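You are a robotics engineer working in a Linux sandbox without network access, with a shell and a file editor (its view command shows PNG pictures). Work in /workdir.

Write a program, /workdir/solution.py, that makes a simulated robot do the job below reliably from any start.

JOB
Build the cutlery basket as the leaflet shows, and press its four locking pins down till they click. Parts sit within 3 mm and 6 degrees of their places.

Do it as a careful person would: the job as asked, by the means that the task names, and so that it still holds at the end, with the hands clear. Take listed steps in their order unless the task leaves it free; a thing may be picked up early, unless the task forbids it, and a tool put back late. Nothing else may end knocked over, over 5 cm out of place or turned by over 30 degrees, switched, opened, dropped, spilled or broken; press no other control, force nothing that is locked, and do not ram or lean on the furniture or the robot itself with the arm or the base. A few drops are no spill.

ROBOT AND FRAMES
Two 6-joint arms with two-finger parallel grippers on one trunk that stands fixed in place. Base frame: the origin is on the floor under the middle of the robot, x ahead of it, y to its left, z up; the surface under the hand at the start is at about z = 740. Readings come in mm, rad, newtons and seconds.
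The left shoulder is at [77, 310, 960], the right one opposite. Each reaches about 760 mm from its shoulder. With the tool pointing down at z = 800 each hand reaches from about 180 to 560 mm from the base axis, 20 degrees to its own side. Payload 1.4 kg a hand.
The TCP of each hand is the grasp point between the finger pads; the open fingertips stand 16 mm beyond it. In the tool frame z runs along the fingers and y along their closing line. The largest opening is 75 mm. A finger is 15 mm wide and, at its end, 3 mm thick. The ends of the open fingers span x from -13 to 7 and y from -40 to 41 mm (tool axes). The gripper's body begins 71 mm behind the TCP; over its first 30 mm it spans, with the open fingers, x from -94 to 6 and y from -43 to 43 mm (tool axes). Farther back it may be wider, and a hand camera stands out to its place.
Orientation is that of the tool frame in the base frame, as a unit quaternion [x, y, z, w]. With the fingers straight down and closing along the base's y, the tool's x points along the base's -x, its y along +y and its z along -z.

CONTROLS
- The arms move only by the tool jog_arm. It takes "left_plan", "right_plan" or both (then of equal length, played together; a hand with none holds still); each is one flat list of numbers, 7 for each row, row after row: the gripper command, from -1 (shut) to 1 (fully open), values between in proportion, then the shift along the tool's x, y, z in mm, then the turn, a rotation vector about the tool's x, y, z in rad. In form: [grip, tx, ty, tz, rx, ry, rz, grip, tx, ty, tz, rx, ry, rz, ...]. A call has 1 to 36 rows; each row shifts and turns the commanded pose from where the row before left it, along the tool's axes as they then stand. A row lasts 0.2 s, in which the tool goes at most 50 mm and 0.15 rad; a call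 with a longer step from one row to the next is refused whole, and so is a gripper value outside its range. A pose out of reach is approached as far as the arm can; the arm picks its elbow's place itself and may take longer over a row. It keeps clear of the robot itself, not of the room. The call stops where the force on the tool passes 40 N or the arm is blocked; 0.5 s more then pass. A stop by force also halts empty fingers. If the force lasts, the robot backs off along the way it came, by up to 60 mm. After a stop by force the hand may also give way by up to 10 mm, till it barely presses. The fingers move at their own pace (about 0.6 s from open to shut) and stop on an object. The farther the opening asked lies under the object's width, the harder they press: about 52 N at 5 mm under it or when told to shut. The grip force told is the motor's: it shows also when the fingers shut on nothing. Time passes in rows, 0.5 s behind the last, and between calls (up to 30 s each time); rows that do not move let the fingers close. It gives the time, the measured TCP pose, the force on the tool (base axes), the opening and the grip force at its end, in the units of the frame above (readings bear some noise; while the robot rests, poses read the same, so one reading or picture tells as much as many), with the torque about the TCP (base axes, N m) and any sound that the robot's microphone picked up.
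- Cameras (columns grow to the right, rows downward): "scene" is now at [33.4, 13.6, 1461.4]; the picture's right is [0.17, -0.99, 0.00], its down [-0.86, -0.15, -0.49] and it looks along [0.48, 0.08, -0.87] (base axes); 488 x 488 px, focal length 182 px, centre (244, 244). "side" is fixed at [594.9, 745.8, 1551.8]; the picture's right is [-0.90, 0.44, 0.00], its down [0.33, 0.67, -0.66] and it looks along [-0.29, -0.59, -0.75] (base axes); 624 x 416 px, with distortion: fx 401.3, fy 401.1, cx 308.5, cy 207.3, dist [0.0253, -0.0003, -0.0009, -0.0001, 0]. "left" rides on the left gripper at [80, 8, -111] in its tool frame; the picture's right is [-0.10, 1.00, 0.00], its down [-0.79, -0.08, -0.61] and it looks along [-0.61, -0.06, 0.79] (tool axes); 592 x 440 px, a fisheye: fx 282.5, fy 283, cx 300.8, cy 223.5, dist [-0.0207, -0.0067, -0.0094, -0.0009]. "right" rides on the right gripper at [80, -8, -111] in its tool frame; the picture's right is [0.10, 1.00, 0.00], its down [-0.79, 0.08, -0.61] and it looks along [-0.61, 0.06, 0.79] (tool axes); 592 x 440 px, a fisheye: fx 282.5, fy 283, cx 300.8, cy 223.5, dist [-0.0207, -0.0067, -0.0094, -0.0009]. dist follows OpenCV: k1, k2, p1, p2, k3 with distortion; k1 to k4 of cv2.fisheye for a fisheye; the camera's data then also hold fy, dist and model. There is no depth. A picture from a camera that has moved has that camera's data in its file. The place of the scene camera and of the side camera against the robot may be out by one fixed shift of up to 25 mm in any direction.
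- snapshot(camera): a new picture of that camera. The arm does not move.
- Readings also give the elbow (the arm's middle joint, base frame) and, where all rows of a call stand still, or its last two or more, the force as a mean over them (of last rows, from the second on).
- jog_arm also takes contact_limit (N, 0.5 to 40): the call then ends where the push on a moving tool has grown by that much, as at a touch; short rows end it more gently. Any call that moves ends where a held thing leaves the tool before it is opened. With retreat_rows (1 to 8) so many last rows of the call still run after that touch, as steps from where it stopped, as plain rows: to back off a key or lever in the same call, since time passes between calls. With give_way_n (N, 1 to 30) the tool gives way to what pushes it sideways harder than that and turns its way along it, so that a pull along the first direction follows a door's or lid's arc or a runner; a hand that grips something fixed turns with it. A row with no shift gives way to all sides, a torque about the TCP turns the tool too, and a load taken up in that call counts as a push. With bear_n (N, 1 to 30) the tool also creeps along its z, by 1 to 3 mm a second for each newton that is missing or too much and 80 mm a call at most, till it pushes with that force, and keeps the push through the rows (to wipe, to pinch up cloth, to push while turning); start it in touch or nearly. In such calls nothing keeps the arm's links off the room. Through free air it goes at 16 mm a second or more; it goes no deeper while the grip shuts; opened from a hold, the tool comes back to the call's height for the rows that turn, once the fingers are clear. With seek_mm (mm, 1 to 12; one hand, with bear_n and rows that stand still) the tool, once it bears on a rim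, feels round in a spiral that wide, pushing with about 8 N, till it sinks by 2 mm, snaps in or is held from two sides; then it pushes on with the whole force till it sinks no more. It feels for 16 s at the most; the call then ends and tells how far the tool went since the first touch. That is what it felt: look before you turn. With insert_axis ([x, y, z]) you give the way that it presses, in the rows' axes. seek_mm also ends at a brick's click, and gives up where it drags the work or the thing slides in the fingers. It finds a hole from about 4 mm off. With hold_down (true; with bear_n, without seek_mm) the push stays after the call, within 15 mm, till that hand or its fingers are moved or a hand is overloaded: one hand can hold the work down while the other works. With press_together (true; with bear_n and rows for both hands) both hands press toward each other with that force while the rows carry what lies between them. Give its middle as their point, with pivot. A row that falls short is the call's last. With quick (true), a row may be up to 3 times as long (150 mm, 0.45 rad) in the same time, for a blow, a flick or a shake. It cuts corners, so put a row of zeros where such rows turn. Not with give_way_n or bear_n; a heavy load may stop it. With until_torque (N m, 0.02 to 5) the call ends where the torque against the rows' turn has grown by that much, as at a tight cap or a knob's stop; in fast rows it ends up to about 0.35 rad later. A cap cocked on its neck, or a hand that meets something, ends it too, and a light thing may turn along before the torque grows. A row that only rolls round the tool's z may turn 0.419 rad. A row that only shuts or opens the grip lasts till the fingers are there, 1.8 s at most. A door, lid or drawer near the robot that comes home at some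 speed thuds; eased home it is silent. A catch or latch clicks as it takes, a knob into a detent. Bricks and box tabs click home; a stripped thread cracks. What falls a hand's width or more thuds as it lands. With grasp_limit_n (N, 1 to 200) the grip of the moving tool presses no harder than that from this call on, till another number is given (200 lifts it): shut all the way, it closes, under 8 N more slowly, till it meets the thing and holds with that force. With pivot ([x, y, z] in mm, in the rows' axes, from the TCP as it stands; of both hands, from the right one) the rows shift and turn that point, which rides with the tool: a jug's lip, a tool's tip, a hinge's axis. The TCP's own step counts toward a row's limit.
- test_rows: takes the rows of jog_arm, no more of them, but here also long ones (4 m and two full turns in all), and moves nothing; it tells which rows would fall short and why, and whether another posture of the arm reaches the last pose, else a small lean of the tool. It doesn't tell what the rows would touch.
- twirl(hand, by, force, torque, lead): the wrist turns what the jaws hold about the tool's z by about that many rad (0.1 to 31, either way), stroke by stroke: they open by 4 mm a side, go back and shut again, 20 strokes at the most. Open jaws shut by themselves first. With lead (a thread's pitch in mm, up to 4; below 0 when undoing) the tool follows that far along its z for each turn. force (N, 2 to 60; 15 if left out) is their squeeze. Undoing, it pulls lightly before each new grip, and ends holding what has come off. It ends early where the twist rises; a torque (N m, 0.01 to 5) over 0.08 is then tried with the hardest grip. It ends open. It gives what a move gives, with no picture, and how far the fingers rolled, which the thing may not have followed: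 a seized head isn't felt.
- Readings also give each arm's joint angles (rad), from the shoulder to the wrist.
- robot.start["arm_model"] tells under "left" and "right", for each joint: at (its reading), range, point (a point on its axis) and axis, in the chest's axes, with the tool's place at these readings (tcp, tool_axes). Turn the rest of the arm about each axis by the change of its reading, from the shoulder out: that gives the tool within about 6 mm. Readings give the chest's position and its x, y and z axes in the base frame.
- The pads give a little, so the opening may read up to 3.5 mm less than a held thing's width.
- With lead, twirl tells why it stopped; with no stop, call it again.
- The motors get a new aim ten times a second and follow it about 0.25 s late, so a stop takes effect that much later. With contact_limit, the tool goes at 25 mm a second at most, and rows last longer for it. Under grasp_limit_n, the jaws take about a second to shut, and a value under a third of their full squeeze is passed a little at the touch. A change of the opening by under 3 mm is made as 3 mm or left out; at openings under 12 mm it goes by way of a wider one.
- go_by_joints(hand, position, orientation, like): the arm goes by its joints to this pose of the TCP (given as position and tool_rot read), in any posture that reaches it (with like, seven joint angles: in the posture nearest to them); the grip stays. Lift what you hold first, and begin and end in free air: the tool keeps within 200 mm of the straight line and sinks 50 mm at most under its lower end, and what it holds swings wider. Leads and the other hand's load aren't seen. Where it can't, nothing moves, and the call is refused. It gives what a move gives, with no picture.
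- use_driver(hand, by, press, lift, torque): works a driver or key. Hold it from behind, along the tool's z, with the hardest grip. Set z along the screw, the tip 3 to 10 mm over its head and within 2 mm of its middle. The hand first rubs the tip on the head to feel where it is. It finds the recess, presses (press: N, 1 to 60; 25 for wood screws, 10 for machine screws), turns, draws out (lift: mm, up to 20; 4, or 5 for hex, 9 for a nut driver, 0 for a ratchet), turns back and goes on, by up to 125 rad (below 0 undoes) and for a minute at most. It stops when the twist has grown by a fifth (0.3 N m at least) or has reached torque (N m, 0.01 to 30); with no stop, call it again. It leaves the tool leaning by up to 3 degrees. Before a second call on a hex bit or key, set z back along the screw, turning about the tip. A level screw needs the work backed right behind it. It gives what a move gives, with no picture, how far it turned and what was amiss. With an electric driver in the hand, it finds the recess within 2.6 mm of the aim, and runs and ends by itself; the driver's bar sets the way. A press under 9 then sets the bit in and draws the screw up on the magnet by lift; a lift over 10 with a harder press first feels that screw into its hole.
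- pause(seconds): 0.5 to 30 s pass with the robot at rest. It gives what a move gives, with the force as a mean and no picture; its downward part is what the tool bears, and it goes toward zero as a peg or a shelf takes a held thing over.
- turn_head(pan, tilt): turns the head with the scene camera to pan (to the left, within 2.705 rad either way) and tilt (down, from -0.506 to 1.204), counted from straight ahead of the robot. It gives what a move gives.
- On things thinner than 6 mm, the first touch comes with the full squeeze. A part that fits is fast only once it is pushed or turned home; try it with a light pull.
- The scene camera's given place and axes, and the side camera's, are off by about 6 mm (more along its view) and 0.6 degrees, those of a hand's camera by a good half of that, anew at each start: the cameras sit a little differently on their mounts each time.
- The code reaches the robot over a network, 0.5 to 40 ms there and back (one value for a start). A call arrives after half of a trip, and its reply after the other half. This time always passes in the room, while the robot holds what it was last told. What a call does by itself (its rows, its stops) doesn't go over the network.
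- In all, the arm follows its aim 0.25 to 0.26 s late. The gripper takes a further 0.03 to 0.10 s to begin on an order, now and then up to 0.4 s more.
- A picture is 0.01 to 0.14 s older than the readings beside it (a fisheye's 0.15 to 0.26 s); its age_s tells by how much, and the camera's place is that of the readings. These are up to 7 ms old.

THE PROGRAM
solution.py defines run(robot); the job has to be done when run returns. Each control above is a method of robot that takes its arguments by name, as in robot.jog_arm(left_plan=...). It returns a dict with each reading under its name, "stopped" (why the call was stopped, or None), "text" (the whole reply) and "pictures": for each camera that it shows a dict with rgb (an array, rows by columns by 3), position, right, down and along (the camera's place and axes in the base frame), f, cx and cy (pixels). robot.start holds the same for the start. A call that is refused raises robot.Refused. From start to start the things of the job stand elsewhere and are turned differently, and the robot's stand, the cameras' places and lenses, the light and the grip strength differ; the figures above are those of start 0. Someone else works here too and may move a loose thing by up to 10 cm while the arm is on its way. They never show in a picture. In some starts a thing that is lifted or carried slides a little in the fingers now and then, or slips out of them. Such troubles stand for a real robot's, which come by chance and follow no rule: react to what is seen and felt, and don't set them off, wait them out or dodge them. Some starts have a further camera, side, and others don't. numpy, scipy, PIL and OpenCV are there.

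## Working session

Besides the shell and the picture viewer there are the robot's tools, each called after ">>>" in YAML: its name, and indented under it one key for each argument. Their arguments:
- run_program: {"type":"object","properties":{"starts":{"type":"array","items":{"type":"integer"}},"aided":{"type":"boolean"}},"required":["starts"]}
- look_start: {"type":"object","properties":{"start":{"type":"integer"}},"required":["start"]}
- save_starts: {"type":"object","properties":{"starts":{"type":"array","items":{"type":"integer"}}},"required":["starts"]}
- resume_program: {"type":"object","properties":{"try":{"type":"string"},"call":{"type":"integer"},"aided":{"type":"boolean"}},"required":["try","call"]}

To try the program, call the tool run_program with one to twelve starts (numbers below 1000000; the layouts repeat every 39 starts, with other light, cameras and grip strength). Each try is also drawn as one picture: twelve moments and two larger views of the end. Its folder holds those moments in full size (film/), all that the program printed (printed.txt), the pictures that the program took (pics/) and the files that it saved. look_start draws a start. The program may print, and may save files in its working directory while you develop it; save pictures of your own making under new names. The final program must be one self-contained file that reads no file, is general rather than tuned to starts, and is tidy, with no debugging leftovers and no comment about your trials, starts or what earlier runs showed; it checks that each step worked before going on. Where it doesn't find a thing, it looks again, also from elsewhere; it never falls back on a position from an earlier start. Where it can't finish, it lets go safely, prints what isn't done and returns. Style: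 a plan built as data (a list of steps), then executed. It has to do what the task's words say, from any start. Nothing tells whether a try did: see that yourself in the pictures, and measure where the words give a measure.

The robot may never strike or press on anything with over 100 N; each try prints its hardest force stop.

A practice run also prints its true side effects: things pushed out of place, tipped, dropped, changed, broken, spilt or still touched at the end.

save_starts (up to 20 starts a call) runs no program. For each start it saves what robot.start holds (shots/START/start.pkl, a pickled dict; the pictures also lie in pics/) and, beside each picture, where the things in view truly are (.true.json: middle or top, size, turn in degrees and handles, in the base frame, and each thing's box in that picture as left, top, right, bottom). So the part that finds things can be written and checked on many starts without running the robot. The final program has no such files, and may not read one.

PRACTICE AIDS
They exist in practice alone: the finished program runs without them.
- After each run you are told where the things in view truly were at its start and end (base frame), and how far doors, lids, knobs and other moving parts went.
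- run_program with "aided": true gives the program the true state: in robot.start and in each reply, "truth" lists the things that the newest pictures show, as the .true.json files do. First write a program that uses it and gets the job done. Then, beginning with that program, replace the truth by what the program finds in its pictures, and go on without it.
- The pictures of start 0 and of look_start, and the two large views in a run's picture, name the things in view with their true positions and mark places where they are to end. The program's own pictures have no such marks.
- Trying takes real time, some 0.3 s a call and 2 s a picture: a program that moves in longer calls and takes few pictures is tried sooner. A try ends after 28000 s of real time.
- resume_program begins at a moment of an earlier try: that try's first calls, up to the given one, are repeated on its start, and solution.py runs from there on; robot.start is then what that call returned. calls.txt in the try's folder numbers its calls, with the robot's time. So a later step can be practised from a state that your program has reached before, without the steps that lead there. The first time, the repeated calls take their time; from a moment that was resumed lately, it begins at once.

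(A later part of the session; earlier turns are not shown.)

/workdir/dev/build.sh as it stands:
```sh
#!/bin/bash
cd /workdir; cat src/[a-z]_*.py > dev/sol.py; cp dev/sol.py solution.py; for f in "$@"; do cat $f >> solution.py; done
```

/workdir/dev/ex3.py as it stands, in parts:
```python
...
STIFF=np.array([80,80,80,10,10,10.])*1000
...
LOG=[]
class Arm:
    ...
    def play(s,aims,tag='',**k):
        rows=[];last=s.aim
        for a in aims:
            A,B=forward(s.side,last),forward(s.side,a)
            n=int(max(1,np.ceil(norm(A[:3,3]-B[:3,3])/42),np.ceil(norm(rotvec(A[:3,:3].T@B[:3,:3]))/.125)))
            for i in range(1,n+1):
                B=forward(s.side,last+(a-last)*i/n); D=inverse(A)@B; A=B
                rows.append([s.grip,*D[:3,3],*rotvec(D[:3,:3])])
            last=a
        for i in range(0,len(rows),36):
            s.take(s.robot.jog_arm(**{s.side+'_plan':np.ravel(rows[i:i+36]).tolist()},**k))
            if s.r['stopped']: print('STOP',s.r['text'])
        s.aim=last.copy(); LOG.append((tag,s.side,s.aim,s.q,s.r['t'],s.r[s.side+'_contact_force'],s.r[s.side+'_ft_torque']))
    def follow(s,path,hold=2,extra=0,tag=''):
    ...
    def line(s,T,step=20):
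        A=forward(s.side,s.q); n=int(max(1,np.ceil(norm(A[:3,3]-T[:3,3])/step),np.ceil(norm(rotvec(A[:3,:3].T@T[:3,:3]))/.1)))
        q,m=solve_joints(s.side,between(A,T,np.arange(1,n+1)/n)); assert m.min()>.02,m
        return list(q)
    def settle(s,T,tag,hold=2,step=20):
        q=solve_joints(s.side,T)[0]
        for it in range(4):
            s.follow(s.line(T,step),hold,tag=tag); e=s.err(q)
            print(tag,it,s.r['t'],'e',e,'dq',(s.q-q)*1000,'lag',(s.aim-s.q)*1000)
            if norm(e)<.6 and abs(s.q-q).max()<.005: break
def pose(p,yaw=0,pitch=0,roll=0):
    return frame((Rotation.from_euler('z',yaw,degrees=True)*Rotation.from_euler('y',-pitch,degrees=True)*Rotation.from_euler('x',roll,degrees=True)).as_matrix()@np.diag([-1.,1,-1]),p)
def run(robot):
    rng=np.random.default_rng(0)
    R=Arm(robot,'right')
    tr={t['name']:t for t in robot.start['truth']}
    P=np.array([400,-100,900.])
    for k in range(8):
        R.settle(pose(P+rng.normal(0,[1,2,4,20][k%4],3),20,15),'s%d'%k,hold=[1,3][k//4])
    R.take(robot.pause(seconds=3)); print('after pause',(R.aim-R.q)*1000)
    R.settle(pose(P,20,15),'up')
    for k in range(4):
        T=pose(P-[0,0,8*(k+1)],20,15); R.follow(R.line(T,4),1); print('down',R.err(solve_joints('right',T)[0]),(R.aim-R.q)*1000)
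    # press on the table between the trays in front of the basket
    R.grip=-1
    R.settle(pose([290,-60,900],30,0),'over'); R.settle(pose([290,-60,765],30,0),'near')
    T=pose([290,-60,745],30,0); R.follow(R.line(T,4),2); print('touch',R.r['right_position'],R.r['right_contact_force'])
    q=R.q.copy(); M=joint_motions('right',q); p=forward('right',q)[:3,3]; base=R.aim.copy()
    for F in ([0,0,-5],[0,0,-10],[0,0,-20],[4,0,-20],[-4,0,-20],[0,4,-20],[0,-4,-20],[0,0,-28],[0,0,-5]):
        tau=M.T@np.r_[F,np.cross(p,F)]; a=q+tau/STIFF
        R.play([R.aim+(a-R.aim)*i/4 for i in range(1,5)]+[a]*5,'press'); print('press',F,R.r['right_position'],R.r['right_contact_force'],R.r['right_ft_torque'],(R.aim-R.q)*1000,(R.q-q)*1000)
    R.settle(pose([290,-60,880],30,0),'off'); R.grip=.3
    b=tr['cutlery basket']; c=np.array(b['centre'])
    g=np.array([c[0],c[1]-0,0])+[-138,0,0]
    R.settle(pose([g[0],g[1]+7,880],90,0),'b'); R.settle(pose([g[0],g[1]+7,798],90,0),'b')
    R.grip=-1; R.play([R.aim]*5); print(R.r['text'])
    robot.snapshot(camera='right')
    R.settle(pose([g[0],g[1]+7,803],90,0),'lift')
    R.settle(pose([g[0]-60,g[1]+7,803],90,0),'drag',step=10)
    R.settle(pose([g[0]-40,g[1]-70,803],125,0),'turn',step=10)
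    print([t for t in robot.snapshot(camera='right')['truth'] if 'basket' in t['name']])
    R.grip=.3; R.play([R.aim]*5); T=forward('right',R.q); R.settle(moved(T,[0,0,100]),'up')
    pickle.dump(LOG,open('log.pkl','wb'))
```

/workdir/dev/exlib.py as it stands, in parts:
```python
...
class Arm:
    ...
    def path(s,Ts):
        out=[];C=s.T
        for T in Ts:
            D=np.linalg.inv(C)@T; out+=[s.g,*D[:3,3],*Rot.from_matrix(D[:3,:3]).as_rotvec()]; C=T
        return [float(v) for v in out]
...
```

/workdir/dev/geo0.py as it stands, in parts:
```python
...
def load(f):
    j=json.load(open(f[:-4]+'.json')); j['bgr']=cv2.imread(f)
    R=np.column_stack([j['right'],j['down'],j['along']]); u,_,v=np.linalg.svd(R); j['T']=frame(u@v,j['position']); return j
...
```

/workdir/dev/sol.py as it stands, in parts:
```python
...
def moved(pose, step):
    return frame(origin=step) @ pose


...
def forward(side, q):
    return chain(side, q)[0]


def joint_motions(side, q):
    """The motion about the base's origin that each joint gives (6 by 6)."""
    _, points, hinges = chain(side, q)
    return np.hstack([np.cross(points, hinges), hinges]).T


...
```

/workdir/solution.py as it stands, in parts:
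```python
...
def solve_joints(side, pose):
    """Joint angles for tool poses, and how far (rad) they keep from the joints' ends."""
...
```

>>> run_program:
  starts: [0]
  aided: true

```text
start 0: the program crashed; ended at 110 s after 83 calls; force stops 1, the hardest at 40 N; side effects: none; picture: runs/007_start0/film.png
truly, at the start (base frame, mm): cutlery basket middle [445.0, 51.0, 775.0], turned 177.0 degrees; long divider middle [412.0, 372.0, 782.0], turned -1.0 degrees; long divider middle [411.0, 327.0, 782.0], turned -1.0 degrees; short divider middle [413.0, 507.0, 782.0], turned -1.0 degrees; short divider middle [413.0, 462.0, 782.0], turned -1.0 degrees; short divider middle [412.0, 417.0, 782.0], turned -1.0 degrees; top rail middle [435.0, -240.0, 751.0], turned 0.0 degrees; corner post middle [360.0, -213.0, 784.0], turned -90.0 degrees; corner post middle [547.0, -84.0, 780.0], turned 150.0 degrees; corner post middle [460.0, -213.0, 784.0], turned -90.0 degrees; corner post middle [593.0, -93.0, 775.0], turned -141.0 degrees; locking pin middle [361.0, -269.0, 797.0], turned -90.0 degrees; locking pin middle [410.0, -269.0, 797.0], turned -90.0 degrees; locking pin middle [460.0, -269.0, 797.0], turned -90.0 degrees; locking pin middle [511.0, -267.0, 797.0], turned -90.0 degrees; rail tray middle [435.0, -240.0, 762.0], turned -90.0 degrees
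truly, at the end (base frame, mm): cutlery basket middle [445.0, 53.0, 775.0], turned 177.0 degrees; long divider middle [412.0, 372.0, 782.0], turned -1.0 degrees; long divider middle [411.0, 327.0, 782.0], turned -1.0 degrees; short divider middle [413.0, 507.0, 782.0], turned -1.0 degrees; short divider middle [413.0, 462.0, 782.0], turned -1.0 degrees; short divider middle [412.0, 417.0, 782.0], turned -1.0 degrees; top rail middle [435.0, -240.0, 751.0], turned 0.0 degrees; corner post middle [360.0, -213.0, 784.0], turned -90.0 degrees; corner post middle [547.0, -83.0, 779.0], turned 151.0 degrees; corner post middle [460.0, -213.0, 784.0], turned -90.0 degrees; corner post middle [593.0, -93.0, 775.0], turned -141.0 degrees; locking pin middle [361.0, -269.0, 797.0], turned -90.0 degrees; locking pin middle [410.0, -269.0, 797.0], turned -90.0 degrees; locking pin middle [460.0, -269.0, 797.0], turned -90.0 degrees; locking pin middle [511.0, -267.0, 797.0], turned -90.0 degrees; divider tray middle [412.0, 417.0, 752.0], turned -91.0 degrees
-9.5] lag [ -13.     5.9  517.9 -562.3  -21.5   22.6]
lift 1 100.4 e [ -2.2  -2.  115.6] dq [   2.     2.6 -459.9  507.6   -1.7   -9.2] lag [ -15.     3.7  519.9 -567.6  -19.7   22.3]
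lift 2 101.1 e [ -2.   -1.7 120.8] dq [   2.    -9.9 -460.   508.3   -1.8   -9.2] lag [ -17.    14.1  520.  -568.3  -18.    29.7]
lift 3 102.0 e [ -2.9  -3.  122. ] dq [   2.2  -17.1 -451.1  508.6   -1.8   -9. ] lag [ -19.2   29.3  511.1 -568.6  -16.2   36.8]
drag 0 102.8 e [ 55.9  -3.7 124.9] dq [-112.    84.5 -652.1  603.    -1.8 -123.2] lag [ 114.7  -58.6  712.1 -663.   -14.4  151. ]
drag 1 103.5 e [ 55.8  -3.8 125.1] dq [-111.9   85.5 -654.5  605.4   -1.8 -123.1] lag [ 171.9  -95.5  714.5 -665.4  -12.6  183.1]
drag 2 104.5 e [ 56.5  -3.4 126.3] dq [-112.7   83.6 -656.8  604.6   -1.8 -123.9] lag [ 172.7  -93.6  716.8 -664.6  -10.8  183.9]
drag 3 105.2 e [ 56.6  -3.4 126.4] dq [-112.9   84.1 -658.2  605.5   -1.8 -124.1] lag [ 172.9  -94.1  718.2 -665.5   -9.   184.1]
turn 0 106.0 e [ 37.2  74.5 133. ] dq [  -27.4   330.6 -1117.6   799.4    -1.8   567.2] lag [  87.4 -390.6 1177.6 -859.4   -6.7 -585. ]
turn 1 106.8 e [ 37.2  74.4 133. ] dq [  -27.6   331.8 -1119.5   801.1    -1.8   567.1] lag [  87.6 -391.8 1179.5 -861.1   -4.9 -627.1]
turn 2 107.5 e [ 37.4  74.  133. ] dq [  -28.4   328.2 -1113.1   797.3    -1.8   566.3] lag [  88.4 -388.2 1173.1 -857.3   -3.1 -626.3]
turn 3 108.2 e [ 38.3  73.9 133.1] dq [  -30.4   332.  -1120.4   800.9    -1.8   568.2] lag [  90.4 -392.  1180.4 -860.9   -1.3 -628.2]
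[{'name': 'cutlery basket', 'centre': [445.0, 53.0, 775.0], 'size': [280.0, 210.0, 70.0], 'yaw': 177.0, 'tilt': 0, 'foot_top_z': [740.0, 810.0]}]
Traceback (most recent call last):
  File "solution.py", line 479, in run
    R.grip=.3; R.play([R.aim]*5); T=forward('right',R.q); R.settle(moved(T,[0,0,100]),'up')
                                                          ~~~~~~~~^^^^^^^^^^^^^^^^^^^^^^^^^
  File "solution.py", line 445, in settle
    s.follow(s.line(T,step),hold,tag=tag); e=s.err(q)
             ~~~~~~^^^^^^^^
  File "solution.py", line 440, in line
    q,m=solve_joints(s.side,between(A,T,np.arange(1,n+1)/n)); assert m.min()>.02,m
                                                                     ^^^^^^^^^^^
AssertionError: [-0.1 -0.3 -0.5 -0.6 -0.7]
```

```bash
cd /workdir; cut -c1-200 runs/007_start0/printed.txt | head -80
```

```text
s0 0 2.0 e [-4.1 -3.4 -5.3] dq [-1.7  6.5 10.8  6.8  1.9  4.4] lag [ -6.3  16.5   9.2 -18.8  10.1 -14.4]
s0 1 2.9 e [ 0.1  1.9 -0.1] dq [ 3.4  3.5 -4.4 -0.  -3.5 -7.4] lag [  4.6 -26.5 -15.6 -17.4  -8.5  -6.1]
s0 2 3.8 e [ 2.2 -0.2  1.7] dq [-2.1 -2.7 -2.1 -4.2  1.8 -2.9] lag [ -4.5 -23.1  13.5 -13.2   8.6  12.9]
s0 3 4.7 e [-1.3  0.9  0.3] dq [ 3.7 -0.  -1.2  4.3  0.   0.8] lag [ 1.6 17.9 14.3  7.7 -9.2 11.5]
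s1 0 5.7 e [-0.   0.2 -1.2] dq [-0.5 -1.3  7.1 -8.6 -1.3  3.6] lag [ -4.4 -22.3   6.9  -8.8  -7.9 -11.2]
s1 1 6.6 e [ 0.5 -0.3 -1.5] dq [-0.4  1.7  3.8 -6.4  0.8 -5.4] lag [ -3.7   8.7 -20.3  14.9   4.3  -5.1]
s1 2 7.5 e [1.2 1.1 2.6] dq [ 1.  -1.6 -7.7  3.4  0.6  1.1] lag [ -4.7 -21.  -11.9  10.3   0.3  10.6]
s1 3 8.5 e [0.4 0.1 0.4] dq [-0.2  0.3 -1.8  0.7  0.8  1.9] lag [ -4.4  17.6  10.2 -11.2  -1.4  -0.7]
s2 0 9.4 e [-1.9 -0.7 -3.7] dq [ 0.4  5.5  6.  -0.6 -0.3  3.7] lag [  1.9  12.1 -19.5 -10.5  -1.1   7.1]
s2 1 10.3 e [ 0.9  1.2 -0.2] dq [ 1.2  3.5 -4.2 -1.3 -0.1  2.4] lag [  0.7 -24.8 -14.   -6.6  -1.   -8.5]
s2 2 11.3 e [ 0.7 -0.5 -0.3] dq [-1.8  1.6 -1.2 -0.5 -0.4 -2.6] lag [ -1.  -25.7  11.    7.4  -0.7  -5.5]
s2 3 12.2 e [-0.8  0.2 -0.1] dq [ 1.4 -4.   6.4 -4.4 -0.   0.6] lag [  0.6 -21.3   4.5  11.8  -0.6   7.3]
s3 0 13.3 e [ 0.4 -1.   1.4] dq [-3.7  2.2 -8.9 11.5 -1.3  0.7] lag [  4.5 -24.3  19.7 -22.1   1.7   6.7]
s3 1 14.2 e [ 0.4 -1.2 -0.3] dq [-4.2 -0.1  1.4 -0.6 -1.5  0.2] lag [  5.  -23.8  16.5 -19.2   9.3   4.5]
s3 2 15.2 e [0.3 0.3 2.4] dq [ 0.9 -8.1  1.8 -1.9  1.5  0.2] lag [  3.3 -15.7 -11.9 -15.7   7.5   4.2]
s3 3 16.1 e [0.1 0.3 1.9] dq [ 0.7 -6.5  1.5 -1.3  0.5  0.1] lag [ -0.2  19.7 -16.4  12.2  -9.7   4.2]
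s4 0 17.6 e [-1.  -0.8 -1.1] dq [ 0.1  0.7  2.9  1.2  1.1 -0.6] lag [ -4.6  17.7 -19.   10.8 -10.8  -5.4]
s4 1 19.0 e [-0.7  0.1 -0.6] dq [-0.2 -0.7  3.2 -1.6 -2.5  3. ] lag [ -4.4  10.8 -21.6  -9.3  -7.6  -7. ]
s4 2 20.3 e [1.5 0.7 1.9] dq [ 0.3  0.8 -8.8  3.8  2.2  1.6] lag [ -4.7  11.5 -12.2   7.2   6.8  -7.1]
s4 3 21.6 e [-0.5  0.1 -0.7] dq [-0.9 -1.6  5.1 -4.6 -4.6 -1.6] lag [ -3.8   1.9  11.7 -14.8  -4.9  -5.2]
s5 0 23.0 e [-0.8  0.6 -1.4] dq [ 2.3 -1.2  7.4 -7.2  0.2  1.4] lag [ -6.9  19.1 -21.4  15.1   7.1  -6.9]
s5 1 24.3 e [-0.   0.4 -0.1] dq [ 1.   1.6 -2.1  1.5 -0.1 -1.8] lag [ -7.5  17.3 -17.8  12.2   7.2  -3.8]
s6 0 25.6 e [-1.1 -0.3 -1.2] dq [ 0.  -4.4 11.4 -8.2 -1.7  1.4] lag [  3.4  23.2 -29.6  20.7   8.8   5.4]
s6 1 27.0 e [-0.5  0.   0.8] dq [ 1.  -1.7 -0.8  3.3  0.6  0.3] lag [  2.5  24.1 -26.5  15.7   7.9  -5.1]
s6 2 28.3 e [ 1.1  0.6 -1.1] dq [-0.   6.2 -4.7 -0.8  0.6  2.3] lag [ -2.1  17.6  -8.9 -14.9   6.4  -7.4]
s6 3 29.6 e [-0.2 -0.7 -1. ] dq [-1.1 -0.7  4.9 -3.6  0.3  1.2] lag [ -1.  -23.2   7.8  -3.5   5.2  -6.7]
s7 0 31.2 e [1.2 0.2 2.1] dq [ 0.4 -2.4 -4.3  1.   4.8  6.6] lag [ -7.6  21.2 -22.3  15.4 -10.7 -13.1]
s7 1 32.5 e [0.4 0.  0.5] dq [-0.7  1.3 -3.8  2.9  0.   3.4] lag [ -6.9  19.4  12.6  -4.1  -9.8 -15.1]
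after pause [ -6.5  17.5  14.   -6.6  -9.7 -14.7]
up 0 37.4 e [-0.1  1.   1.9] dq [ 2.6 -0.9 -6.4  6.3  0.2 -1.3] lag [  0.9 -22.4  18.3 -21.4   7.8   7. ]
up 1 38.5 e [-0.9 -1.6 -3.8] dq [-2.4  1.9 12.3 -9.2  0.2  1.7] lag [ -5.1  -9.6   4.7 -11.    7.5   5.1]
up 2 39.6 e [0.8 0.7 1.3] dq [ 1.2  1.2 -6.9  3.8  0.4 -4.7] lag [  0.2 -23.8 -16.3  11.8   7.1  -9.8]
up 3 40.8 e [ 1.2 -0.3  1.2] dq [-2.   0.6 -5.5  3.  -0.1 -2.8] lag [ -1.8 -24.2  12.7 -15.8   7.2   9.5]
down [1.1 0.3 0.4] [ -0.4  15.   20.1 -20.1   7.   10.4]
down [-0.5 -1.1 -0.3] [  1.1  16.5  16.5 -20.8   7.   12.7]
down [-0.5 -0.5 -1.1] [  1.   16.2  12.1 -16.9   7.   11.4]
down [0.3 0.7 1.5] [ -0.   18.4  15.7 -19.5   7.1   9.3]
over 0 48.0 e [ 1.1 -0.8  0.9] dq [-5.9  4.  -8.5  8.9 -3.8 -0.3] lag [ 6.3 13.9 -9.1  3.6 -6.   9.2]
over 1 49.1 e [2.  0.5 0.3] dq [-3.1  1.  -3.6 -3.   0.2  0.5] lag [  8.2 -24.6  18.8 -16.2   7.6   8.7]
over 2 50.3 e [ 0.6 -0.3  0.1] dq [-1.9 -0.9  0.6 -1.3  0.2  0.7] lag [  9.5 -23.6  17.5   6.7   7.4   7.6]
over 3 51.4 e [-1.3 -1.5 -0.4] dq [-0.4  0.8  1.9  5.7  0.2  0.2] lag [  9.6 -10.2  13.7   0.8   7.2   3.7]
near 0 53.8 e [-6.6 -4.8 38.3] dq [  5.7 -86.4 -31.2 148.    5.2   4.3] lag [   3.8  101.1   48.8 -164.8    2.    -0.7]
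STOP t: 54.9
left_position: [268.5, 450.7, 997.9]
left_tool_rot: [-0.004, 1.0, 0.0, -0.004]
left_contact_force: [0.2, -0.3, 0.3]
left_mean force: [0.44, -0.44, 0.03]
left_ft_torque: [0.0, 0.01, -0.01]
left_opening: 75.0
left_grasp_force: 0.0
left_joint angles: [-0.538, 0.091, 0.0, 1.66, 1.396, 1.574, -0.531]
left_elbow: [98.0, 322.0, 1222.9]
right_position: [285.4, -83.0, 784.1]
right_tool_rot: [-0.256, 0.966, -0.037, -0.019]
right_contact_force: [-0.7, -4.6, 14.2]
right_mean force: [-0.83, -2.43, 42.45]
right_ft_torque: [0.67, -0.57, -0.07]
right_opening: 0.0
right_grasp_force: 0.0
right_joint angles: [0.757, 0.616, 0.0, 1.854, 0.742, 1.618, 0.243]
right_elbow: [184.9, -181.0, 1176.1]
right joints allow a turn about the tool's z of: [1.745, -2.443]
chest position: [-0.0, -0.1, 960.1]
chest axes: [[1.0, 0.0, 0.0002], [0.0, 1.0, 0.0001], [-0.0002, -0.0001, 1.0]]
head pan, tilt: [0.169, 1.065]
stops so far: 1, the hardest at 40 N
stopped in row 4 (right hand): the force on the tool passed its limit at 40 N (the readings are from after the stop); the commanded pose is now the measured one
near 1 54.9 e [ -4.6 -23.   19.1] dq [-16.3 -45.    0.5 114.9  47.2  -6.7] lag [  10.7  105.    42.1 -174.9  -53.9   -4. ]
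near 2 56.2 e [-15.7 -11.   31.1] dq [  7.4 -70.4 -12.9 153.7  -1.9  11. ] lag [   2.1  130.4   55.  -213.7  -42.6   -1.8]
near 3 57.6 e [-15.1 -10.5  32. ] dq [  9.9 -70.7 -17.3 157.4   2.2   7.5] lag [  -2.4  130.7   59.5 -217.4   -8.8  -12.8]
touch [276.9, -71.4, 795.5] [-0.2, -0.7, 7.8]
press [0, 0, -5] [277.9, -71.4, 838.8] [-0.5, 0.3, -1.0] [0.01, 0.0, 0.03] [  -1.9   85.5   95.7 -199.4   -2.7   -0.5] [  1.9 -67.1 -86.4 171.5   8.    0.9]
press [0, 0, -10] [279.0, -71.2, 838.5] [0.6, 0.1, 0.0] [-0.01, 0.01, -0.01] [  -3.2  103.1  106.2 -224.4   -3.5    0.5] [  3.2 -66.2 -87.5 168.7  14.1   0.2]
press [0, 0, -20] [284.2, -68.7, 830.3] [0.6, 0.1, 1.4] [0.02, 0.02, 0.0] [  -2.7  140.7   96.5 -215.4   -5.    -4.4] [  2.7 -66.9 -59.2 104.1  26.    5.7]
press [4, 0, -20] [302.4, -63.9, 827.4] [-0.9, -0.4, 0.0] [-0.01, -0.01, 0.0] [ -10.6  133.4   85.1 -218.    -7.5  -12.7] [ -0.8 -65.5 -61.5  39.1  75.    5.2]
press [-4, 0, -20] [266.8, -75.6, 830.3] [-0.1, 0.3, 1.1] [0.03, -0.04, 0.02] [   0.9  147.    91.9 -192.8  -23.5   -3.2] [ 10.5 -67.4 -40.9 149.3  -2.   13.5]
press [0, 4, -20] [287.9, -53.7, 827.4] [-0.8, -0.7, -0.3] [-0.03, 0.0, -0.01] [   0.1  134.5   80.4 -223.1  -22.5    1.9] [ 10.7 -66.5 -56.6  45.1  -4.   14.7]
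press [0, -4, -20] [277.9, -85.2, 830.3] [0.1, -0.3, 1.1] [-0.01, 0.02, -0.02] [ -14.1  141.9  100.7 -199.9   -2.3  -20.1] [  3.3 -62.4 -49.9 155.4  70.9   6.3]
press [0, 0, -28] [286.4, -71.6, 818.3] [0.5, -0.7, 0.1] [-0.01, 0.01, -0.01] [  -4.9  146.1   95.1 -223.4  -22.6   -4.9] [  4.9 -42.8 -42.8  67.6  52.    6.9]
press [0, 0, -5] [279.3, -73.3, 838.6] [-0.8, -0.6, -0.8] [0.01, -0.03, 0.04] [  -5.8   83.1   98.4 -203.6  -25.8   -6.5] [  5.8 -64.7 -89.1 175.8  31.    6.8]
```

```bash
cd /workdir; python3 - <<'EOF'
s=open('dev/ex3.py').read()
s=s.replace("if s.r['stopped']: print('STOP',s.r['text'])","if s.r['stopped']: print('STOP',s.r['stopped']); last=s.q; break")
s=s.replace("s.r[s.side+'_contact_force'],s.r[s.side+'_ft_torque']))","s.r.get(s.side+'_mean force',s.r[s.side+'_contact_force']),s.r[s.side+'_ft_torque']))")
i=s.index('def run(robot)')
open('dev/arm0.py','w').write(s[:i])
open('dev/ex3.py','w').write('''
def run(robot):
    try: main(robot)
    finally: pickle.dump(LOG,open('log.pkl','wb'))
def main(robot):
    rng=np.random.default_rng(0)
    R=Arm(robot,'right')
    tr={t['name']:t for t in robot.start['truth']}
    P=np.array([400,-100,930.])
    R.follow(R.line(pose(P,20,15)),4); q0=R.aim.copy(); sg=np.array([1,1,-1,1,1,1])
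    for k in list(range(0,24))+list(range(24,-24,-1))+list(range(-24,1)):
        R.play([q0+sg*k*.002],'ramp')
    for k in range(24):
        R.play([q0+rng.uniform(-.04,.04,6)]*3,'jump')
    for k in range(24):
        a=q0+rng.uniform(-.04,.04,6); R.play([R.aim+(a-R.aim)*i/6 for i in range(1,7)]+[a],'slow')
    for per in (1,2,3):
      for k in range(6):
        a=q0+rng.uniform(-.03,.03,6); amp=np.array([.012,.03,.03,.025,.018,.018])*sg; n=[24,12,8][per-1]
        R.play([a]*2+[a+amp*(-1)**i*(1.25-.85*i/n) for i in range(n) for _ in range(per)]+[a]*2,'dither%d'%per)
    R.grip=-1
    R.follow(R.line(pose([400,30,900],45,0))); R.settle(pose([400,30,780],45,0),'near')
    T=pose([400,30,750],45,0); R.follow(R.line(T,4),2); print('touch',R.r['right_position'],R.r['right_contact_force'])
    q=R.q.copy(); M=joint_motions('right',q); p=forward('right',q)[:3,3]; base=R.aim.copy()
    for F in ([0,0,-5],[0,0,-10],[0,0,-20],[3,0,-20],[-3,0,-20],[0,3,-20],[0,-3,-20],[0,0,-28],[0,0,-5]):
        tau=M.T@np.r_[F,np.cross(p,F)]; a=q+tau/STIFF
        R.play([R.aim+(a-R.aim)*i/4 for i in range(1,5)]+[a]*5,'press'); print('press',F,R.r['right_position'],R.r['right_contact_force'],R.r['right_ft_torque'],(R.aim-R.q)*1000,(R.q-q)*1000)
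    R.follow(R.line(pose([400,30,880],45,0))); R.grip=.3
    b=tr['cutlery basket']; c=np.array(b['centre'])
    g=np.array([c[0],c[1]-0,0])+[-138,0,0]
    R.follow(R.line(pose([g[0],g[1]+7,880],90,0))); R.settle(pose([g[0],g[1]+7,798],90,0),'b')
    R.grip=-1; R.play([R.aim]*5); print(R.r['right_opening'],R.r['right_grasp_force'])
    robot.snapshot(camera='right')
    R.settle(pose([g[0],g[1]+7,803],90,0),'lift')
    R.settle(pose([g[0]-60,g[1]+7,803],90,0),'drag',step=10)
    R.settle(pose([g[0]-40,g[1]-70,803],125,0),'turn',step=10)
    print([t for t in robot.snapshot(camera='right')['truth'] if 'basket' in t['name']])
    R.grip=.3; R.play([R.aim]*5); T=forward('right',R.q); R.follow(R.line(moved(T,[0,0,100])))
''')
EOF
dev/build.sh dev/arm0.py dev/ex3.py
```

```text
(no output)
```

>>> run_program:
  starts: [0]
  aided: true

```text
start 0: the program crashed; ended at 258 s after 164 calls; force stops 0; side effects: none; picture: runs/008_start0/film.png
truly, at the start (base frame, mm): cutlery basket middle [445.0, 51.0, 775.0], turned 177.0 degrees; long divider middle [412.0, 372.0, 782.0], turned -1.0 degrees; long divider middle [411.0, 327.0, 782.0], turned -1.0 degrees; short divider middle [413.0, 507.0, 782.0], turned -1.0 degrees; short divider middle [413.0, 462.0, 782.0], turned -1.0 degrees; short divider middle [412.0, 417.0, 782.0], turned -1.0 degrees; top rail middle [435.0, -240.0, 751.0], turned 0.0 degrees; corner post middle [360.0, -213.0, 784.0], turned -90.0 degrees; corner post middle [547.0, -84.0, 780.0], turned 150.0 degrees; corner post middle [460.0, -213.0, 784.0], turned -90.0 degrees; corner post middle [593.0, -93.0, 775.0], turned -141.0 degrees; locking pin middle [361.0, -269.0, 797.0], turned -90.0 degrees; locking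 pin middle [410.0, -269.0, 797.0], turned -90.0 degrees; locking pin middle [460.0, -269.0, 797.0], turned -90.0 degrees; locking pin middle [511.0, -267.0, 797.0], turned -90.0 degrees; rail tray middle [435.0, -240.0, 762.0], turned -90.0 degrees
truly, at the end (base frame, mm): cutlery basket middle [445.0, 51.0, 775.0], turned 177.0 degrees; long divider middle [412.0, 372.0, 782.0], turned -1.0 degrees; long divider middle [411.0, 327.0, 782.0], turned -1.0 degrees; short divider middle [413.0, 507.0, 782.0], turned -1.0 degrees; short divider middle [413.0, 462.0, 782.0], turned -1.0 degrees; short divider middle [412.0, 417.0, 782.0], turned -1.0 degrees; top rail middle [435.0, -240.0, 751.0], turned 0.0 degrees; corner post middle [360.0, -213.0, 784.0], turned -90.0 degrees; corner post middle [547.0, -84.0, 780.0], turned 150.0 degrees; corner post middle [460.0, -213.0, 784.0], turned -90.0 degrees; corner post middle [593.0, -93.0, 775.0], turned -141.0 degrees; locking pin middle [361.0, -269.0, 797.0], turned -90.0 degrees; locking pin middle [410.0, -269.0, 797.0], turned -90.0 degrees; locking pin middle [460.0, -269.0, 797.0], turned -90.0 degrees; locking pin middle [511.0, -267.0, 797.0], turned -90.0 degrees; rail tray middle [435.0, -240.0, 762.0], turned -90.0 degrees
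Traceback (most recent call last):
  File "solution.py", line 452, in run
    try: main(robot)
         ~~~~^^^^^^^
  File "solution.py", line 471, in main
    R.follow(R.line(pose([400,30,900],45,0))); R.settle(pose([400,30,780],45,0),'near')
             ~~~~~~^^^^^^^^^^^^^^^^^^^^^^^^^
  File "solution.py", line 440, in line
    q,m=solve_joints(s.side,between(A,T,np.arange(1,n+1)/n)); assert m.min()>.02,m
                                                                     ^^^^^^^^^^^
AssertionError: [ 0.5  0.4  0.4  0.3  0.2  0.  -0.3]
```

```bash
cd /workdir; python3 - <<'EOF'
import pickle,sys
sys.path.insert(0,'dev')
from sol import *
import matplotlib
EOF
python3 - <<'EOF'
import pickle,sys
sys.path.insert(0,'/workdir/dev')
from sol import *
np.set_printoptions(precision=0,suppress=True,linewidth=200)
L=pickle.load(open('/workdir/runs/008_start0/log.pkl','rb'))
def tau(l):
    q=l[3]; M=joint_motions('right',q); p=forward('right',q)[:3,3]; F=np.array(l[5]); return -M.T@np.r_[F,np.cross(p,F)+1000*np.array(l[6])]
q0=L[0][2]
r=[l for l in L if l[0]=='ramp']
for l in r[::3]: print((l[2]-q0)*1000,(l[2]-l[3])*1000,tau(l)/np.array([80,80,80,10,10,10]))
for tag in ('jump','slow','dither1','dither2','dither3'):
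    print(tag); last=None
    for i,l in enumerate(L):
        if l[0]==tag and (tag[0]=='d' or i%2): print((l[3]-L[i-1][3])*1000,(l[2]-l[3])*1000,tau(l)/np.array([80,80,80,10,10,10]))
EOF
```

```text
[0. 0. 0. 0. 0. 0.] [ -8.  12.  18. -17.   7.  -6.] [-1.  4.  3.  5.  6. -6.]
[ 6.  6. -6.  6.  6.  6.] [-2. 19.  1. -5. 13.  0.] [  2.   2.  -0. -14.  -3.   3.]
[ 12.  12. -12.  12.  12.  12.] [ 3. 17. -6.  2. 15.  4.] [  5.   3.  -2. -25. -15.   6.]
[ 18.  18. -18.  18.  18.  18.] [  5.  21. -10.   7.   9.   8.] [  4.  -2.  -9. -60. -10.   8.]
[ 24.  24. -24.  24.  24.  24.] [  7.  17. -14.  10.  10.   9.] [ -1.  -5. -11. -54.   6.   3.]
[ 30.  30. -30.  30.  30.  30.] [  7.  22. -20.  16.   9.   9.] [  3.  -5.  -9. -46.  -6.   5.]
[ 36.  36. -36.  36.  36.  36.] [  8.  14. -13.   9.  13.  13.] [  4.  -2.  -8. -50. -11.   4.]
[ 42.  42. -42.  42.  42.  42.] [ 11.  18. -19.  13.  16.  12.] [ -4.  -0.  -5. -36.  15.   1.]
[ 48.  48. -48.  48.  48.  48.] [  9.  13. -13.  10.  13.  11.] [ -0.  -5. -11. -60.   0.   4.]
[ 42.  42. -42.  42.  42.  42.] [ 3.  7. -6.  1.  5.  4.] [  2.  -2.  -7. -43.  -1.  -1.]
[ 36.  36. -36.  36.  36.  36.] [-0. -0.  0. -4. -1. -2.] [  3.  -0.  -1.  -8. -11.   5.]
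[ 30.  30. -30.  30.  30.  30.] [ -3.  -7.   9. -12.  -5.  -2.] [ 0.  1.  5. 32. -4. -5.]
[ 24.  24. -24.  24.  24.  24.] [ -8. -12.  13. -15. -11.  -3.] [ 1.  3.  4. 17. -1. -4.]
[ 18.  18. -18.  18.  18.  18.] [ -6. -18.  20. -20. -10.  -7.] [-2.  6. 11. 51.  2. -3.]
[ 12.  12. -12.  12.  12.  12.] [ -9. -22.  10. -13.  -9.  -8.] [ 0.  2.  5. 29. -1. -4.]
[ 6.  6. -6.  6.  6.  6.] [-10. -24.  12. -12. -13. -13.] [-6.  1.  5. 26. 20. -6.]
[0. 0. 0. 0. 0. 0.] [ -8. -23.  12. -12. -12. -10.] [-1.  1.  7. 44. -1. -3.]
[-6. -6.  6. -6. -6. -6.] [ -3. -29.  18. -17.  -6.  -4.] [ 1.  2.  5. 30. -4. -4.]
[-12. -12.  12. -12. -12. -12.] [ -9. -25.  12. -13.  -9.  -8.] [  3.  -0.   6.  46. -12.   4.]
[-18. -18.  18. -18. -18. -18.] [-10. -24.   9. -11. -13.  -8.] [ 0.  1.  9. 61. -3. -6.]
[-24. -24.  24. -24. -24. -24.] [-12. -30.  20. -20. -12. -12.] [ 0.  2.  9. 51. -2.  0.]
[-30. -30.  30. -30. -30. -30.] [-11. -26.  14. -16. -11. -11.] [-2. -2.  3. 32.  7. -4.]
[-36. -36.  36. -36. -36. -36.] [-10. -27.  15. -16. -12.  -6.] [ 0. -2.  4. 38. -1. -3.]
[-42. -42.  42. -42. -42. -42.] [-11. -26.  15. -17. -16. -11.] [-2.  4.  8. 43.  3. -2.]
[-48. -48.  48. -48. -48. -48.] [-11. -23.  10. -12. -10.  -8.] [ 0.  0.  4. 24. -2. -1.]
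[-42. -42.  42. -42. -42. -42.] [ -5. -19.   6.  -8.  -4.  -2.] [-1.  2.  5. 29.  4. -2.]
[-36. -36.  36. -36. -36. -36.] [ -2. -12.   1.  -4.   1.   4.] [-1. -9. -6. -4.  5. -1.]
[-30. -30.  30. -30. -30. -30.] [ 3. -6. -5.  2.  7. 10.] [ 1. -4. -2.  4. -3. -3.]
[-24. -24.  24. -24. -24. -24.] [  4.   2. -14.  12.   7.   8.] [  4.  -5. -12. -64. -15.   7.]
[-18. -18.  18. -18. -18. -18.] [  7.   8. -20.  14.  12.   9.] [  0.  -2.  -6. -36.  -0.   3.]
[-12. -12.  12. -12. -12. -12.] [  5.  13. -13.   9.   7.   8.] [  1.  -6. -12. -56.  -0.   4.]
[-6. -6.  6. -6. -6. -6.] [  7.  16. -14.   9.  13.   9.] [  2.  -5. -13. -72.  -4.   3.]
[0. 0. 0. 0. 0. 0.] [ 6. 11. -8.  6. 10. 10.] [  5.  -4. -10. -52. -15.   9.]
jump
[  3.  16.  11.  50.   5. -50.] [ 3. 16. 15.  9.  6. -9.] [ 1.  3.  2.  3. -1. -3.]
[-34.   4. -18. -12.   0.  11.] [ -6.   1. -20. -13.  -5.   9.] [  0.  -1.  -4. -29.  -1.  -1.]
[  3.  -0. -35.   0. -11. -13.] [  8.   1. -17.  -8.  -5.  -5.] [  1.  -3.  -6. -30.  -9.  -1.]
[  2.  -2. -20.  22. -23.  10.] [  2. -26. -14.   8.  -8.  10.] [-2. -4. -4. -9.  5. -1.]
[  5. -19.  -3.  25. -35.  -8.] [  9. -22. -12.   8.  -5.  -1.] [-1. -5. -3. -1.  2. -4.]
[ -4.  21.  -2. -33.  18.  20.] [ -3.  21.   8. -13.   8.  14.] [-1.  3.  2. -3.  4. -1.]
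[47. -5. 19.  5.  0. -2.] [  4. -16.  12.  11.   2.  -3.] [ 1.  3.  7. 35. -4. -2.]
[ 35.   2. -38.   7.  47.   5.] [  3.  22. -19.   6.  12.   6.] [  0.  -3.  -8. -46.   1.   4.]
[ 47.  -0. -31.  -6.  -3.  39.] [  5.  15. -12. -17.  -9.  11.] [ -1.  -3.  -9. -53.   2.   2.]
[53. -2. 19. -1.  7. -3.] [  7. -18.  24. -19.  13.   2.] [ 1.  3.  5. 27. -4.  1.]
[ 30. -19. -42.   0.   5.  22.] [  8. -20. -15.  -7.  12.  11.] [-0. -3. -3. -8.  3.  2.]
[  6.  -1.   7.   4.   2. -18.] [  8. -11.  14.  12.  12.  -9.] [ 0.  1.  6. 41.  3. -4.]
slow
[-30.  -0.  -3.  -1. -12.   1.] [ -9. -22. -17.   3.  -8.   0.] [-1. -2.  2. 27.  0.  4.]
[-22.  29.  -1.   0.  -0.  16.] [-8. 15.  6.  7. -9. 11.] [-3.  5.  5. 20. 10. -0.]
[-0. -0.  3.  2. 31. 24.] [ 5.  6.  1. 13. 13. 11.] [ -2.  -2.  -5. -29.   9.   2.]
[-26.  17.  -0.  -8. -36.   7.] [-7. 16. 10. -9. -7. 13.] [-1.  2.  1.  1.  0. -1.]
[ 30.   2. -25. -25.  33. -28.] [  5.  15. -18. -14.   9.  -6.] [  3.  -3.  -6. -32. -11.   7.]
[-33.  -0. -34.  22. -28.  -7.] [ -8.  -1. -26.  19. -10. -10.] [ -1.  -1.  -4. -21.   2.  -6.]
[-52.  -1.   4.   1. -10.  -1.] [ -8. -25.   8.   2. -11.  -3.] [-2.  6. 10. 48.  3. -2.]
[-35.   1. -24.  -0.  -4.   9.] [ -8.  14. -20.  15.  -6.  11.] [  2.  -3.  -7. -37.  -7.   5.]
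[ 28.   2. -24.   1. -21. -26.] [  6.  12. -22.  15.  -6.  -9.] [  2.  -6. -12. -58.  -8.  -3.]
[ -8.  -0.  21. -11.   0.  -1.] [ -9.   3.  15. -12.   3.  -0.] [-2. -1.  5. 47.  2.  1.]
[ 13.  -4. -11.  18.   6.  62.] [  8.  13. -23.  17.  14.  10.] [ -2.  -5.  -9. -39.  10.   1.]
[11. -0.  2. -2. -9.  3.] [  1. -14.  -6.  -3. -17.  -6.] [-3. -3. -2. -4. 14. -4.]
dither1
[-23. -25. -36. -45.   0. -32.] [ -5. -12.  -5.   0.  -2.  -1.] [-0.  5.  8. 32.  0.  4.]
[ -8.  18. -17.  47.  11.  22.] [-6. -1. -4.  5. -0.  1.] [ 0. -3. -2. -2.  1.  2.]
[ 24.   0.  -3. -12.  -4.   4.] [-1. -1. -6.  4. -3. -3.] [ -3.   2.  -0. -12.  12.  -4.]
[-16.  14.  51. -16. -23. -22.] [-7. -1.  0. -2. -4. -6.] [ 2.  2.  6. 32. -9. -1.]
[  7. -11. -20. -14.  28.  -7.] [ -1. -13.  -5.  -2.   1.  -6.] [-5.  3.  1. -7. 12. -2.]
[-27.  12.   1.  15.  13. -15.] [-7.  1. -7.  5. -1. -3.] [-5. -3. -1.  5. 12. -3.]
dither2
[ 26. -32. -17.  12. -32.  12.] [ -3.   1. -14.   4.  -1.  -0.] [ -2.   1.  -1. -10.   5.  -2.]
[ 16.  -3.  15. -35. -12.  33.] [-4. -4. -8.  1. -1. -0.] [ 0. -3. -2.  2. -3. -0.]
[-12.  18. -12.  27.  -9. -10.] [ -2.  -0. -14.   6.  -1.  -1.] [ 2.  3.  4. 20. -7.  2.]
[ -2.   8.  18. -22.  14.  -9.] [-4. -3. -8. -1. -1. -0.] [ -2.  -2.  -6. -33.   6.  -0.]
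[-23.  21.  17.   2.  21.   5.] [-1. -3. -7.  2. -2.  2.] [-0.  0.  2.  8.  4. -2.]
[-14. -39. -11.  44. -16. -22.] [-2. -4. -8.  2. -1. -3.] [ 1. -3. -3. -9. -3. -1.]
dither3
[ 41.  13. -22. -35. -15. -15.] [-3. -1. -1. -1. -2. -2.] [-1. -4. -1. 13.  4.  5.]
[-16. -24.  29.  -8.  24.  20.] [-1. -0. -0. -2. -3.  0.] [-5. -1. -2. -6. 18. -6.]
[-20.  33.  -7.  30. -24.  -1.] [ -2.  -0. -13.   5.  -1.  -1.] [ -1.  -5.  -5. -13.   3.  -0.]
[ 16. -17. -40. -32.  49. -11.] [-1. -2. -9.  6.  1. -2.] [ 2. -5. -1. 18. -3. -1.]
[19. 22. 19. 21. -9. 30.] [ 0.  0. -7.  1.  3. -0.] [  2.  -4.  -2.   2. -10.   9.]
[  2.  -3.  16.  28.   3. -29.] [-3. -1. -5.  0.  0. -1.] [ 4. -1.  0.  6. -9.  3.]Traceback (most recent call last):
  File "<stdin>", line 4, in <module>
ModuleNotFoundError: No module named 'matplotlib'
```

```bash
cd /workdir; python3 - <<'EOF'
import pickle,sys
sys.path.insert(0,'/workdir/dev')
from sol import *
np.set_printoptions(precision=1,suppress=True,linewidth=200)
L=pickle.load(open('/workdir/runs/008_start0/log.pkl','rb'))
r=[l for l in L if l[0]=='ramp']
for a,b in list(zip(r,r[1:]))[10:24]+list(zip(r,r[1:]))[42:62]: print((b[3]-a[3])*1000,(b[2]-b[3])*1000,forward('right',b[3])[:3,3]-forward('right',b[2])[:3,3],b[5],b[6])
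print(r[0][3])
EOF
```

```text
[ 1.  10.5 -1.2  0.7  0.2 -1.1] [  7.9  13.9 -12.4  10.5  12.9  12.7] [ 0.4 -1.5  2. ] [-2.2, -1.9, -0.6] [0.02, -0.05, 0.0]
[ 2.4 -0.9  0.   2.8  4.9  5.4] [  7.5  16.7 -14.4   9.7  10.    9.3] [-0.1 -2.   2.5] [-2.1, -1.0, -0.9] [0.03, -0.02, 0.03]
[ 1.6 -0.5  0.3  0.2  1.9  4.6] [  7.9  19.2 -16.7  11.5  10.1   6.7] [-0.1 -2.   2.9] [-1.5, -0.9, -0.2] [0.04, 0.02, 0.0]
[ 3.4  0.6 -0.8  0.2  3.1  0.4] [  6.5  20.6 -17.9  13.3   9.    8.3] [-0.1 -1.7  3.1] [-1.2, -1.6, 0.1] [0.04, -0.01, 0.03]
[ 1.8  0.7 -0.1 -0.4  2.4  1.8] [  6.7  22.  -19.8  15.7   8.6   8.5] [ 0.1 -1.8  3.1] [-1.3, -1.6, -0.8] [0.05, 0.01, 0.02]
[ 1.4  2.1 -0.7  0.4 -0.5 -1.5] [  7.2  21.9 -21.1  17.3  11.2  12. ] [ 0.  -1.7  2.8] [-1.5, -1.2, -0.6] [0.05, 0.03, 0.04]
[ 2.2  7.2 -5.9  5.8  0.4  2.1] [  7.1  16.7 -17.2  13.5  12.7  11.9] [-0.2 -1.5  1.8] [-2.6, -1.7, -0.8] [0.04, 0.0, 0.0]
[ 1.4  4.5 -5.9  6.3  1.9  1.4] [  7.7  14.2 -13.4   9.1  12.8  12.6] [-0.1 -1.8  1.9] [-1.5, -1.8, -0.3] [0.04, -0.03, 0.0]
[1.6 0.5 3.2 0.3 3.1 5.6] [  8.1  15.6 -18.5  10.8  11.7   8.9] [-0.9 -2.4  1.1] [-1.6, -1.3, -0.6] [0.02, -0.02, 0.0]
[ 0.7  0.5 -1.1  0.5 -0.3 -1.3] [  9.4  17.2 -19.4  12.3  14.   12.2] [-0.6 -2.6  1.4] [-1.3, -0.9, -0.3] [0.01, -0.02, 0.03]
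[-0.1  0.9 -2.1  1.2 -0.   1.9] [ 11.5  18.3 -19.3  13.1  16.   12.3] [-0.1 -2.8  1.9] [-1.8, -0.3, 0.0] [0.05, -0.03, 0.03]
[ 3.3  3.3 -5.2  4.8  3.9 -0.7] [ 10.1  17.  -16.2  10.2  14.1  15. ] [-0.  -2.7  2.2] [-1.9, -0.9, -1.1] [0.0, -0.01, -0.02]
[ 1.1  1.5 -0.9  1.6  2.2  1.1] [ 11.1  17.5 -17.2  10.7  13.9  15.9] [ 0.  -3.1  2.1] [-2.7, -2.5, -0.9] [-0.02, 0.0, -0.02]
[ 4.4  6.9 -6.1  2.2  2.9  6.4] [  8.6  12.7 -13.1  10.5  13.   11.4] [ 0.3 -1.8  1.4] [-2.2, -1.3, -0.8] [0.0, -0.03, 0.02]
[-0.6 -0.1  0.1 -0.1 -0.1 -0.5] [-10.3 -24.3  11.4 -15.1 -11.   -9.5] [-2.6  1.5 -6.1] [0.5, 0.2, -0.8] [0.0, 0.0, 0.01]
[-3.4  0.1 -0.9 -3.1 -1.9 -1.4] [ -8.9 -26.3  14.3 -14.  -11.1 -10.1] [-1.5  1.5 -6.2] [1.5, 0.6, 1.0] [-0.04, 0.01, -0.02]
[-1.1 -4.   4.7 -3.7  0.2  0.9] [ -9.8 -24.3  11.6 -12.3 -13.3 -13. ] [-1.7  1.5 -6.1] [0.5, 1.6, 0.2] [-0.01, 0.05, 0.0]
[-1.   0.2 -0.  -0.3 -5.2 -6. ] [-10.8 -26.6  13.6 -14.  -10.1  -9. ] [-2.1  2.2 -6.4] [2.1, 1.5, -0.6] [0.0, 0.02, 0.01]
[-2.8  0.   0.  -0.   0.  -3.8] [-10.1 -28.6  15.6 -16.  -12.1  -7.2] [-1.8  1.5 -6.7] [0.9, 0.6, -0.1] [-0.02, 0.01, 0.01]
[-3.7 -7.4  5.3 -5.9 -1.9  0.3] [ -8.4 -23.2  12.3 -12.1 -12.2  -9.6] [-1.2  1.2 -5.5] [1.5, 1.1, 0.1] [-0.04, -0.01, -0.02]
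[-0.1  1.3 -1.9  1.6 -0.  -0.1] [-10.3 -26.5  16.2 -15.7 -14.2 -11.4] [-1.4  1.7 -5.8] [2.4, 1.9, 0.8] [-0.07, 0.02, 0.03]
[-1.5 -1.9  2.4 -0.5 -0.1 -1.5] [-10.7 -26.6  15.7 -17.2 -16.1 -11.9] [-1.7  1.4 -5.9] [1.7, 1.3, 1.5] [-0.03, -0.01, 0.0]
[ -9.8   0.2  -0.   -2.3 -12.2  -9.8] [ -2.9 -28.8  17.8 -16.9  -5.9  -4.1] [-0.5  0.1 -6.2] [1.1, 0.5, 0.3] [-0.01, -0.01, -0.04]
[ 1.1 -2.1  1.2 -1.  -1.8 -3. ] [ -6.  -28.7  18.6 -17.9  -6.1  -3.2] [-1.   1.1 -6. ] [1.6, 1.0, 0.8] [-0.02, -0.03, -0.01]
[-0.2 -4.3  5.1 -1.8 -0.   1.8] [ -7.8 -26.3  15.4 -18.1  -8.1  -7. ] [-2.   1.2 -5.9] [1.5, 0.8, 0.4] [-0.01, 0.02, 0.0]
[-0.6 -3.7  5.1 -7.5 -1.1 -0.6] [ -9.2 -24.7  12.3 -12.6  -8.9  -8.4] [-1.7  1.8 -6.1] [2.0, 0.3, -0.3] [0.0, 0.0, 0.02]
[-2.6 -1.   1.4 -0.4  0.3 -0.7] [ -8.6 -25.7  12.9 -14.3 -11.2  -9.7] [-1.7  1.2 -6.3] [0.5, 0.7, 0.6] [-0.04, 0.02, -0.03]
[0. 0. 0. 0. 0. 0.] [-10.6 -27.7  14.9 -16.3 -13.2 -11.7] [-2.   1.7 -6.6] [1.6, 1.6, 0.2] [0.02, 0.01, -0.04]
[-2.1 -5.4  7.6 -7.2 -1.8 -6.1] [-10.4 -24.3   9.3 -11.1 -13.4  -7.6] [-2.   1.4 -6.7] [2.2, 1.3, 0.0] [-0.03, 0.0, -0.05]
[-1.7 -0.2 -5.7  3.8 -2.4 -2.7] [-10.7 -26.1  17.  -16.9 -13.   -6.9] [-1.5  1.8 -5.4] [1.4, 1.7, 1.5] [-0.05, 0.05, -0.01]
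[-3.2 -0.3  0.9 -0.5 -4.8  0.8] [ -9.5 -27.8  18.1 -18.4 -10.2  -9.7] [-1.6  1.9 -5.8] [1.5, 0.5, 0.3] [-0.01, 0.0, -0.04]
[0. 0. 0. 0. 0. 0.] [-11.5 -29.8  20.1 -20.4 -12.2 -11.7] [-1.9  2.4 -6. ] [2.0, 1.0, 0.3] [-0.02, 0.03, 0.01]
[ -2.  -10.4  13.6  -9.3  -2.2  -7. ] [-11.6 -21.4   8.5 -13.1 -12.   -6.7] [-2.8  1.7 -5.9] [1.6, 0.7, 1.6] [-0.02, 0.01, 0.0]
[-1.9  0.5 -1.  -1.5 -5.   0.1] [-11.7 -23.9  11.6 -13.6  -9.   -8.9] [-2.5  2.5 -6. ] [1.3, 1.5, -0.3] [0.0, 0.0, 0.03]
[0.5 0.4 1.5 1.  1.6 0.2]
```

```bash
cd /workdir; cat > dev/ex3.py <<'EOF'
def run(robot):
    try: main(robot)
    finally: pickle.dump(LOG,open('log.pkl','wb'))
def main(robot):
    R=Arm(robot,'right')
    tr={t['name']:t for t in robot.start['truth']}
    R.grip=-1
    R.follow(R.line(pose([400,20,900],45,15))); R.follow(R.line(pose([400,20,785],45,15)))
    T=pose([400,20,750],45,15); R.follow(R.line(T,4),2); print('touch',R.r['right_position'],R.r['right_contact_force'])
    q=R.q.copy(); M=joint_motions('right',q); p=forward('right',q)[:3,3]; base=R.aim.copy()
    for F in ([0,0,-5],[0,0,-10],[0,0,-20],[3,0,-20],[-3,0,-20],[0,3,-20],[0,-3,-20],[0,0,-26],[0,0,-5]):
        tau=M.T@np.r_[F,np.cross(p,F)]; a=q+tau/STIFF
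        R.play([R.aim+(a-R.aim)*i/4 for i in range(1,5)]+[a]*5,'press'); print('press',F,R.r['right_position'],R.r['right_mean force'],R.r['right_ft_torque'],(R.aim-R.q)*1000,(R.q-q)*1000)
    R.follow(R.line(pose([400,20,880],45,15))); R.grip=.3
    b=tr['cutlery basket']; c=np.array(b['centre'])
    g=np.array([c[0],c[1]-0,0])+[-138,0,0]
    R.follow(R.line(pose([g[0],g[1]+7,880],90,0))); R.follow(R.line(pose([g[0],g[1]+7,798],90,0)))
    R.grip=-1; R.play([R.aim]*5); print(R.r['right_opening'],R.r['right_grasp_force'])
    robot.snapshot(camera='right')
    R.settle(pose([g[0],g[1]+7,803],90,0),'lift')
    R.settle(pose([g[0]-60,g[1]+7,803],90,0),'drag',step=10)
    R.settle(pose([g[0]-40,g[1]-70,803],125,0),'turn',step=10)
    print([t for t in robot.snapshot(camera='right')['truth'] if 'basket' in t['name']])
    R.grip=.3; R.play([R.aim]*5); T=forward('right',R.q); R.follow(R.line(moved(T,[0,0,100])))
EOF
dev/build.sh dev/arm0.py dev/ex3.py;  python3 - <<'EOF'
exec(open('/workdir/solution.py').read())
for T in (pose([400,20,900],45,15),pose([400,20,750],45,15),pose([307,58,880],90,0),pose([267,-19,903],125,0)): print(solve_joints('right',T))
EOF
```

```text
(array([ 0.8,  0.7,  1.1,  1. ,  1.6, -0. ]), np.float64(0.5223433921166538))
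(array([ 0.8,  0.9,  1.4,  0.5,  1.6, -0. ]), np.float64(0.9960497103588031))
(array([ 1. ,  0.9,  1. ,  1.3,  1.6, -0.6]), np.float64(0.2540282182376803))
(array([ 1.1,  0.4,  1.7,  1.1,  1.6, -1.1]), np.float64(0.4490409336372565))
```

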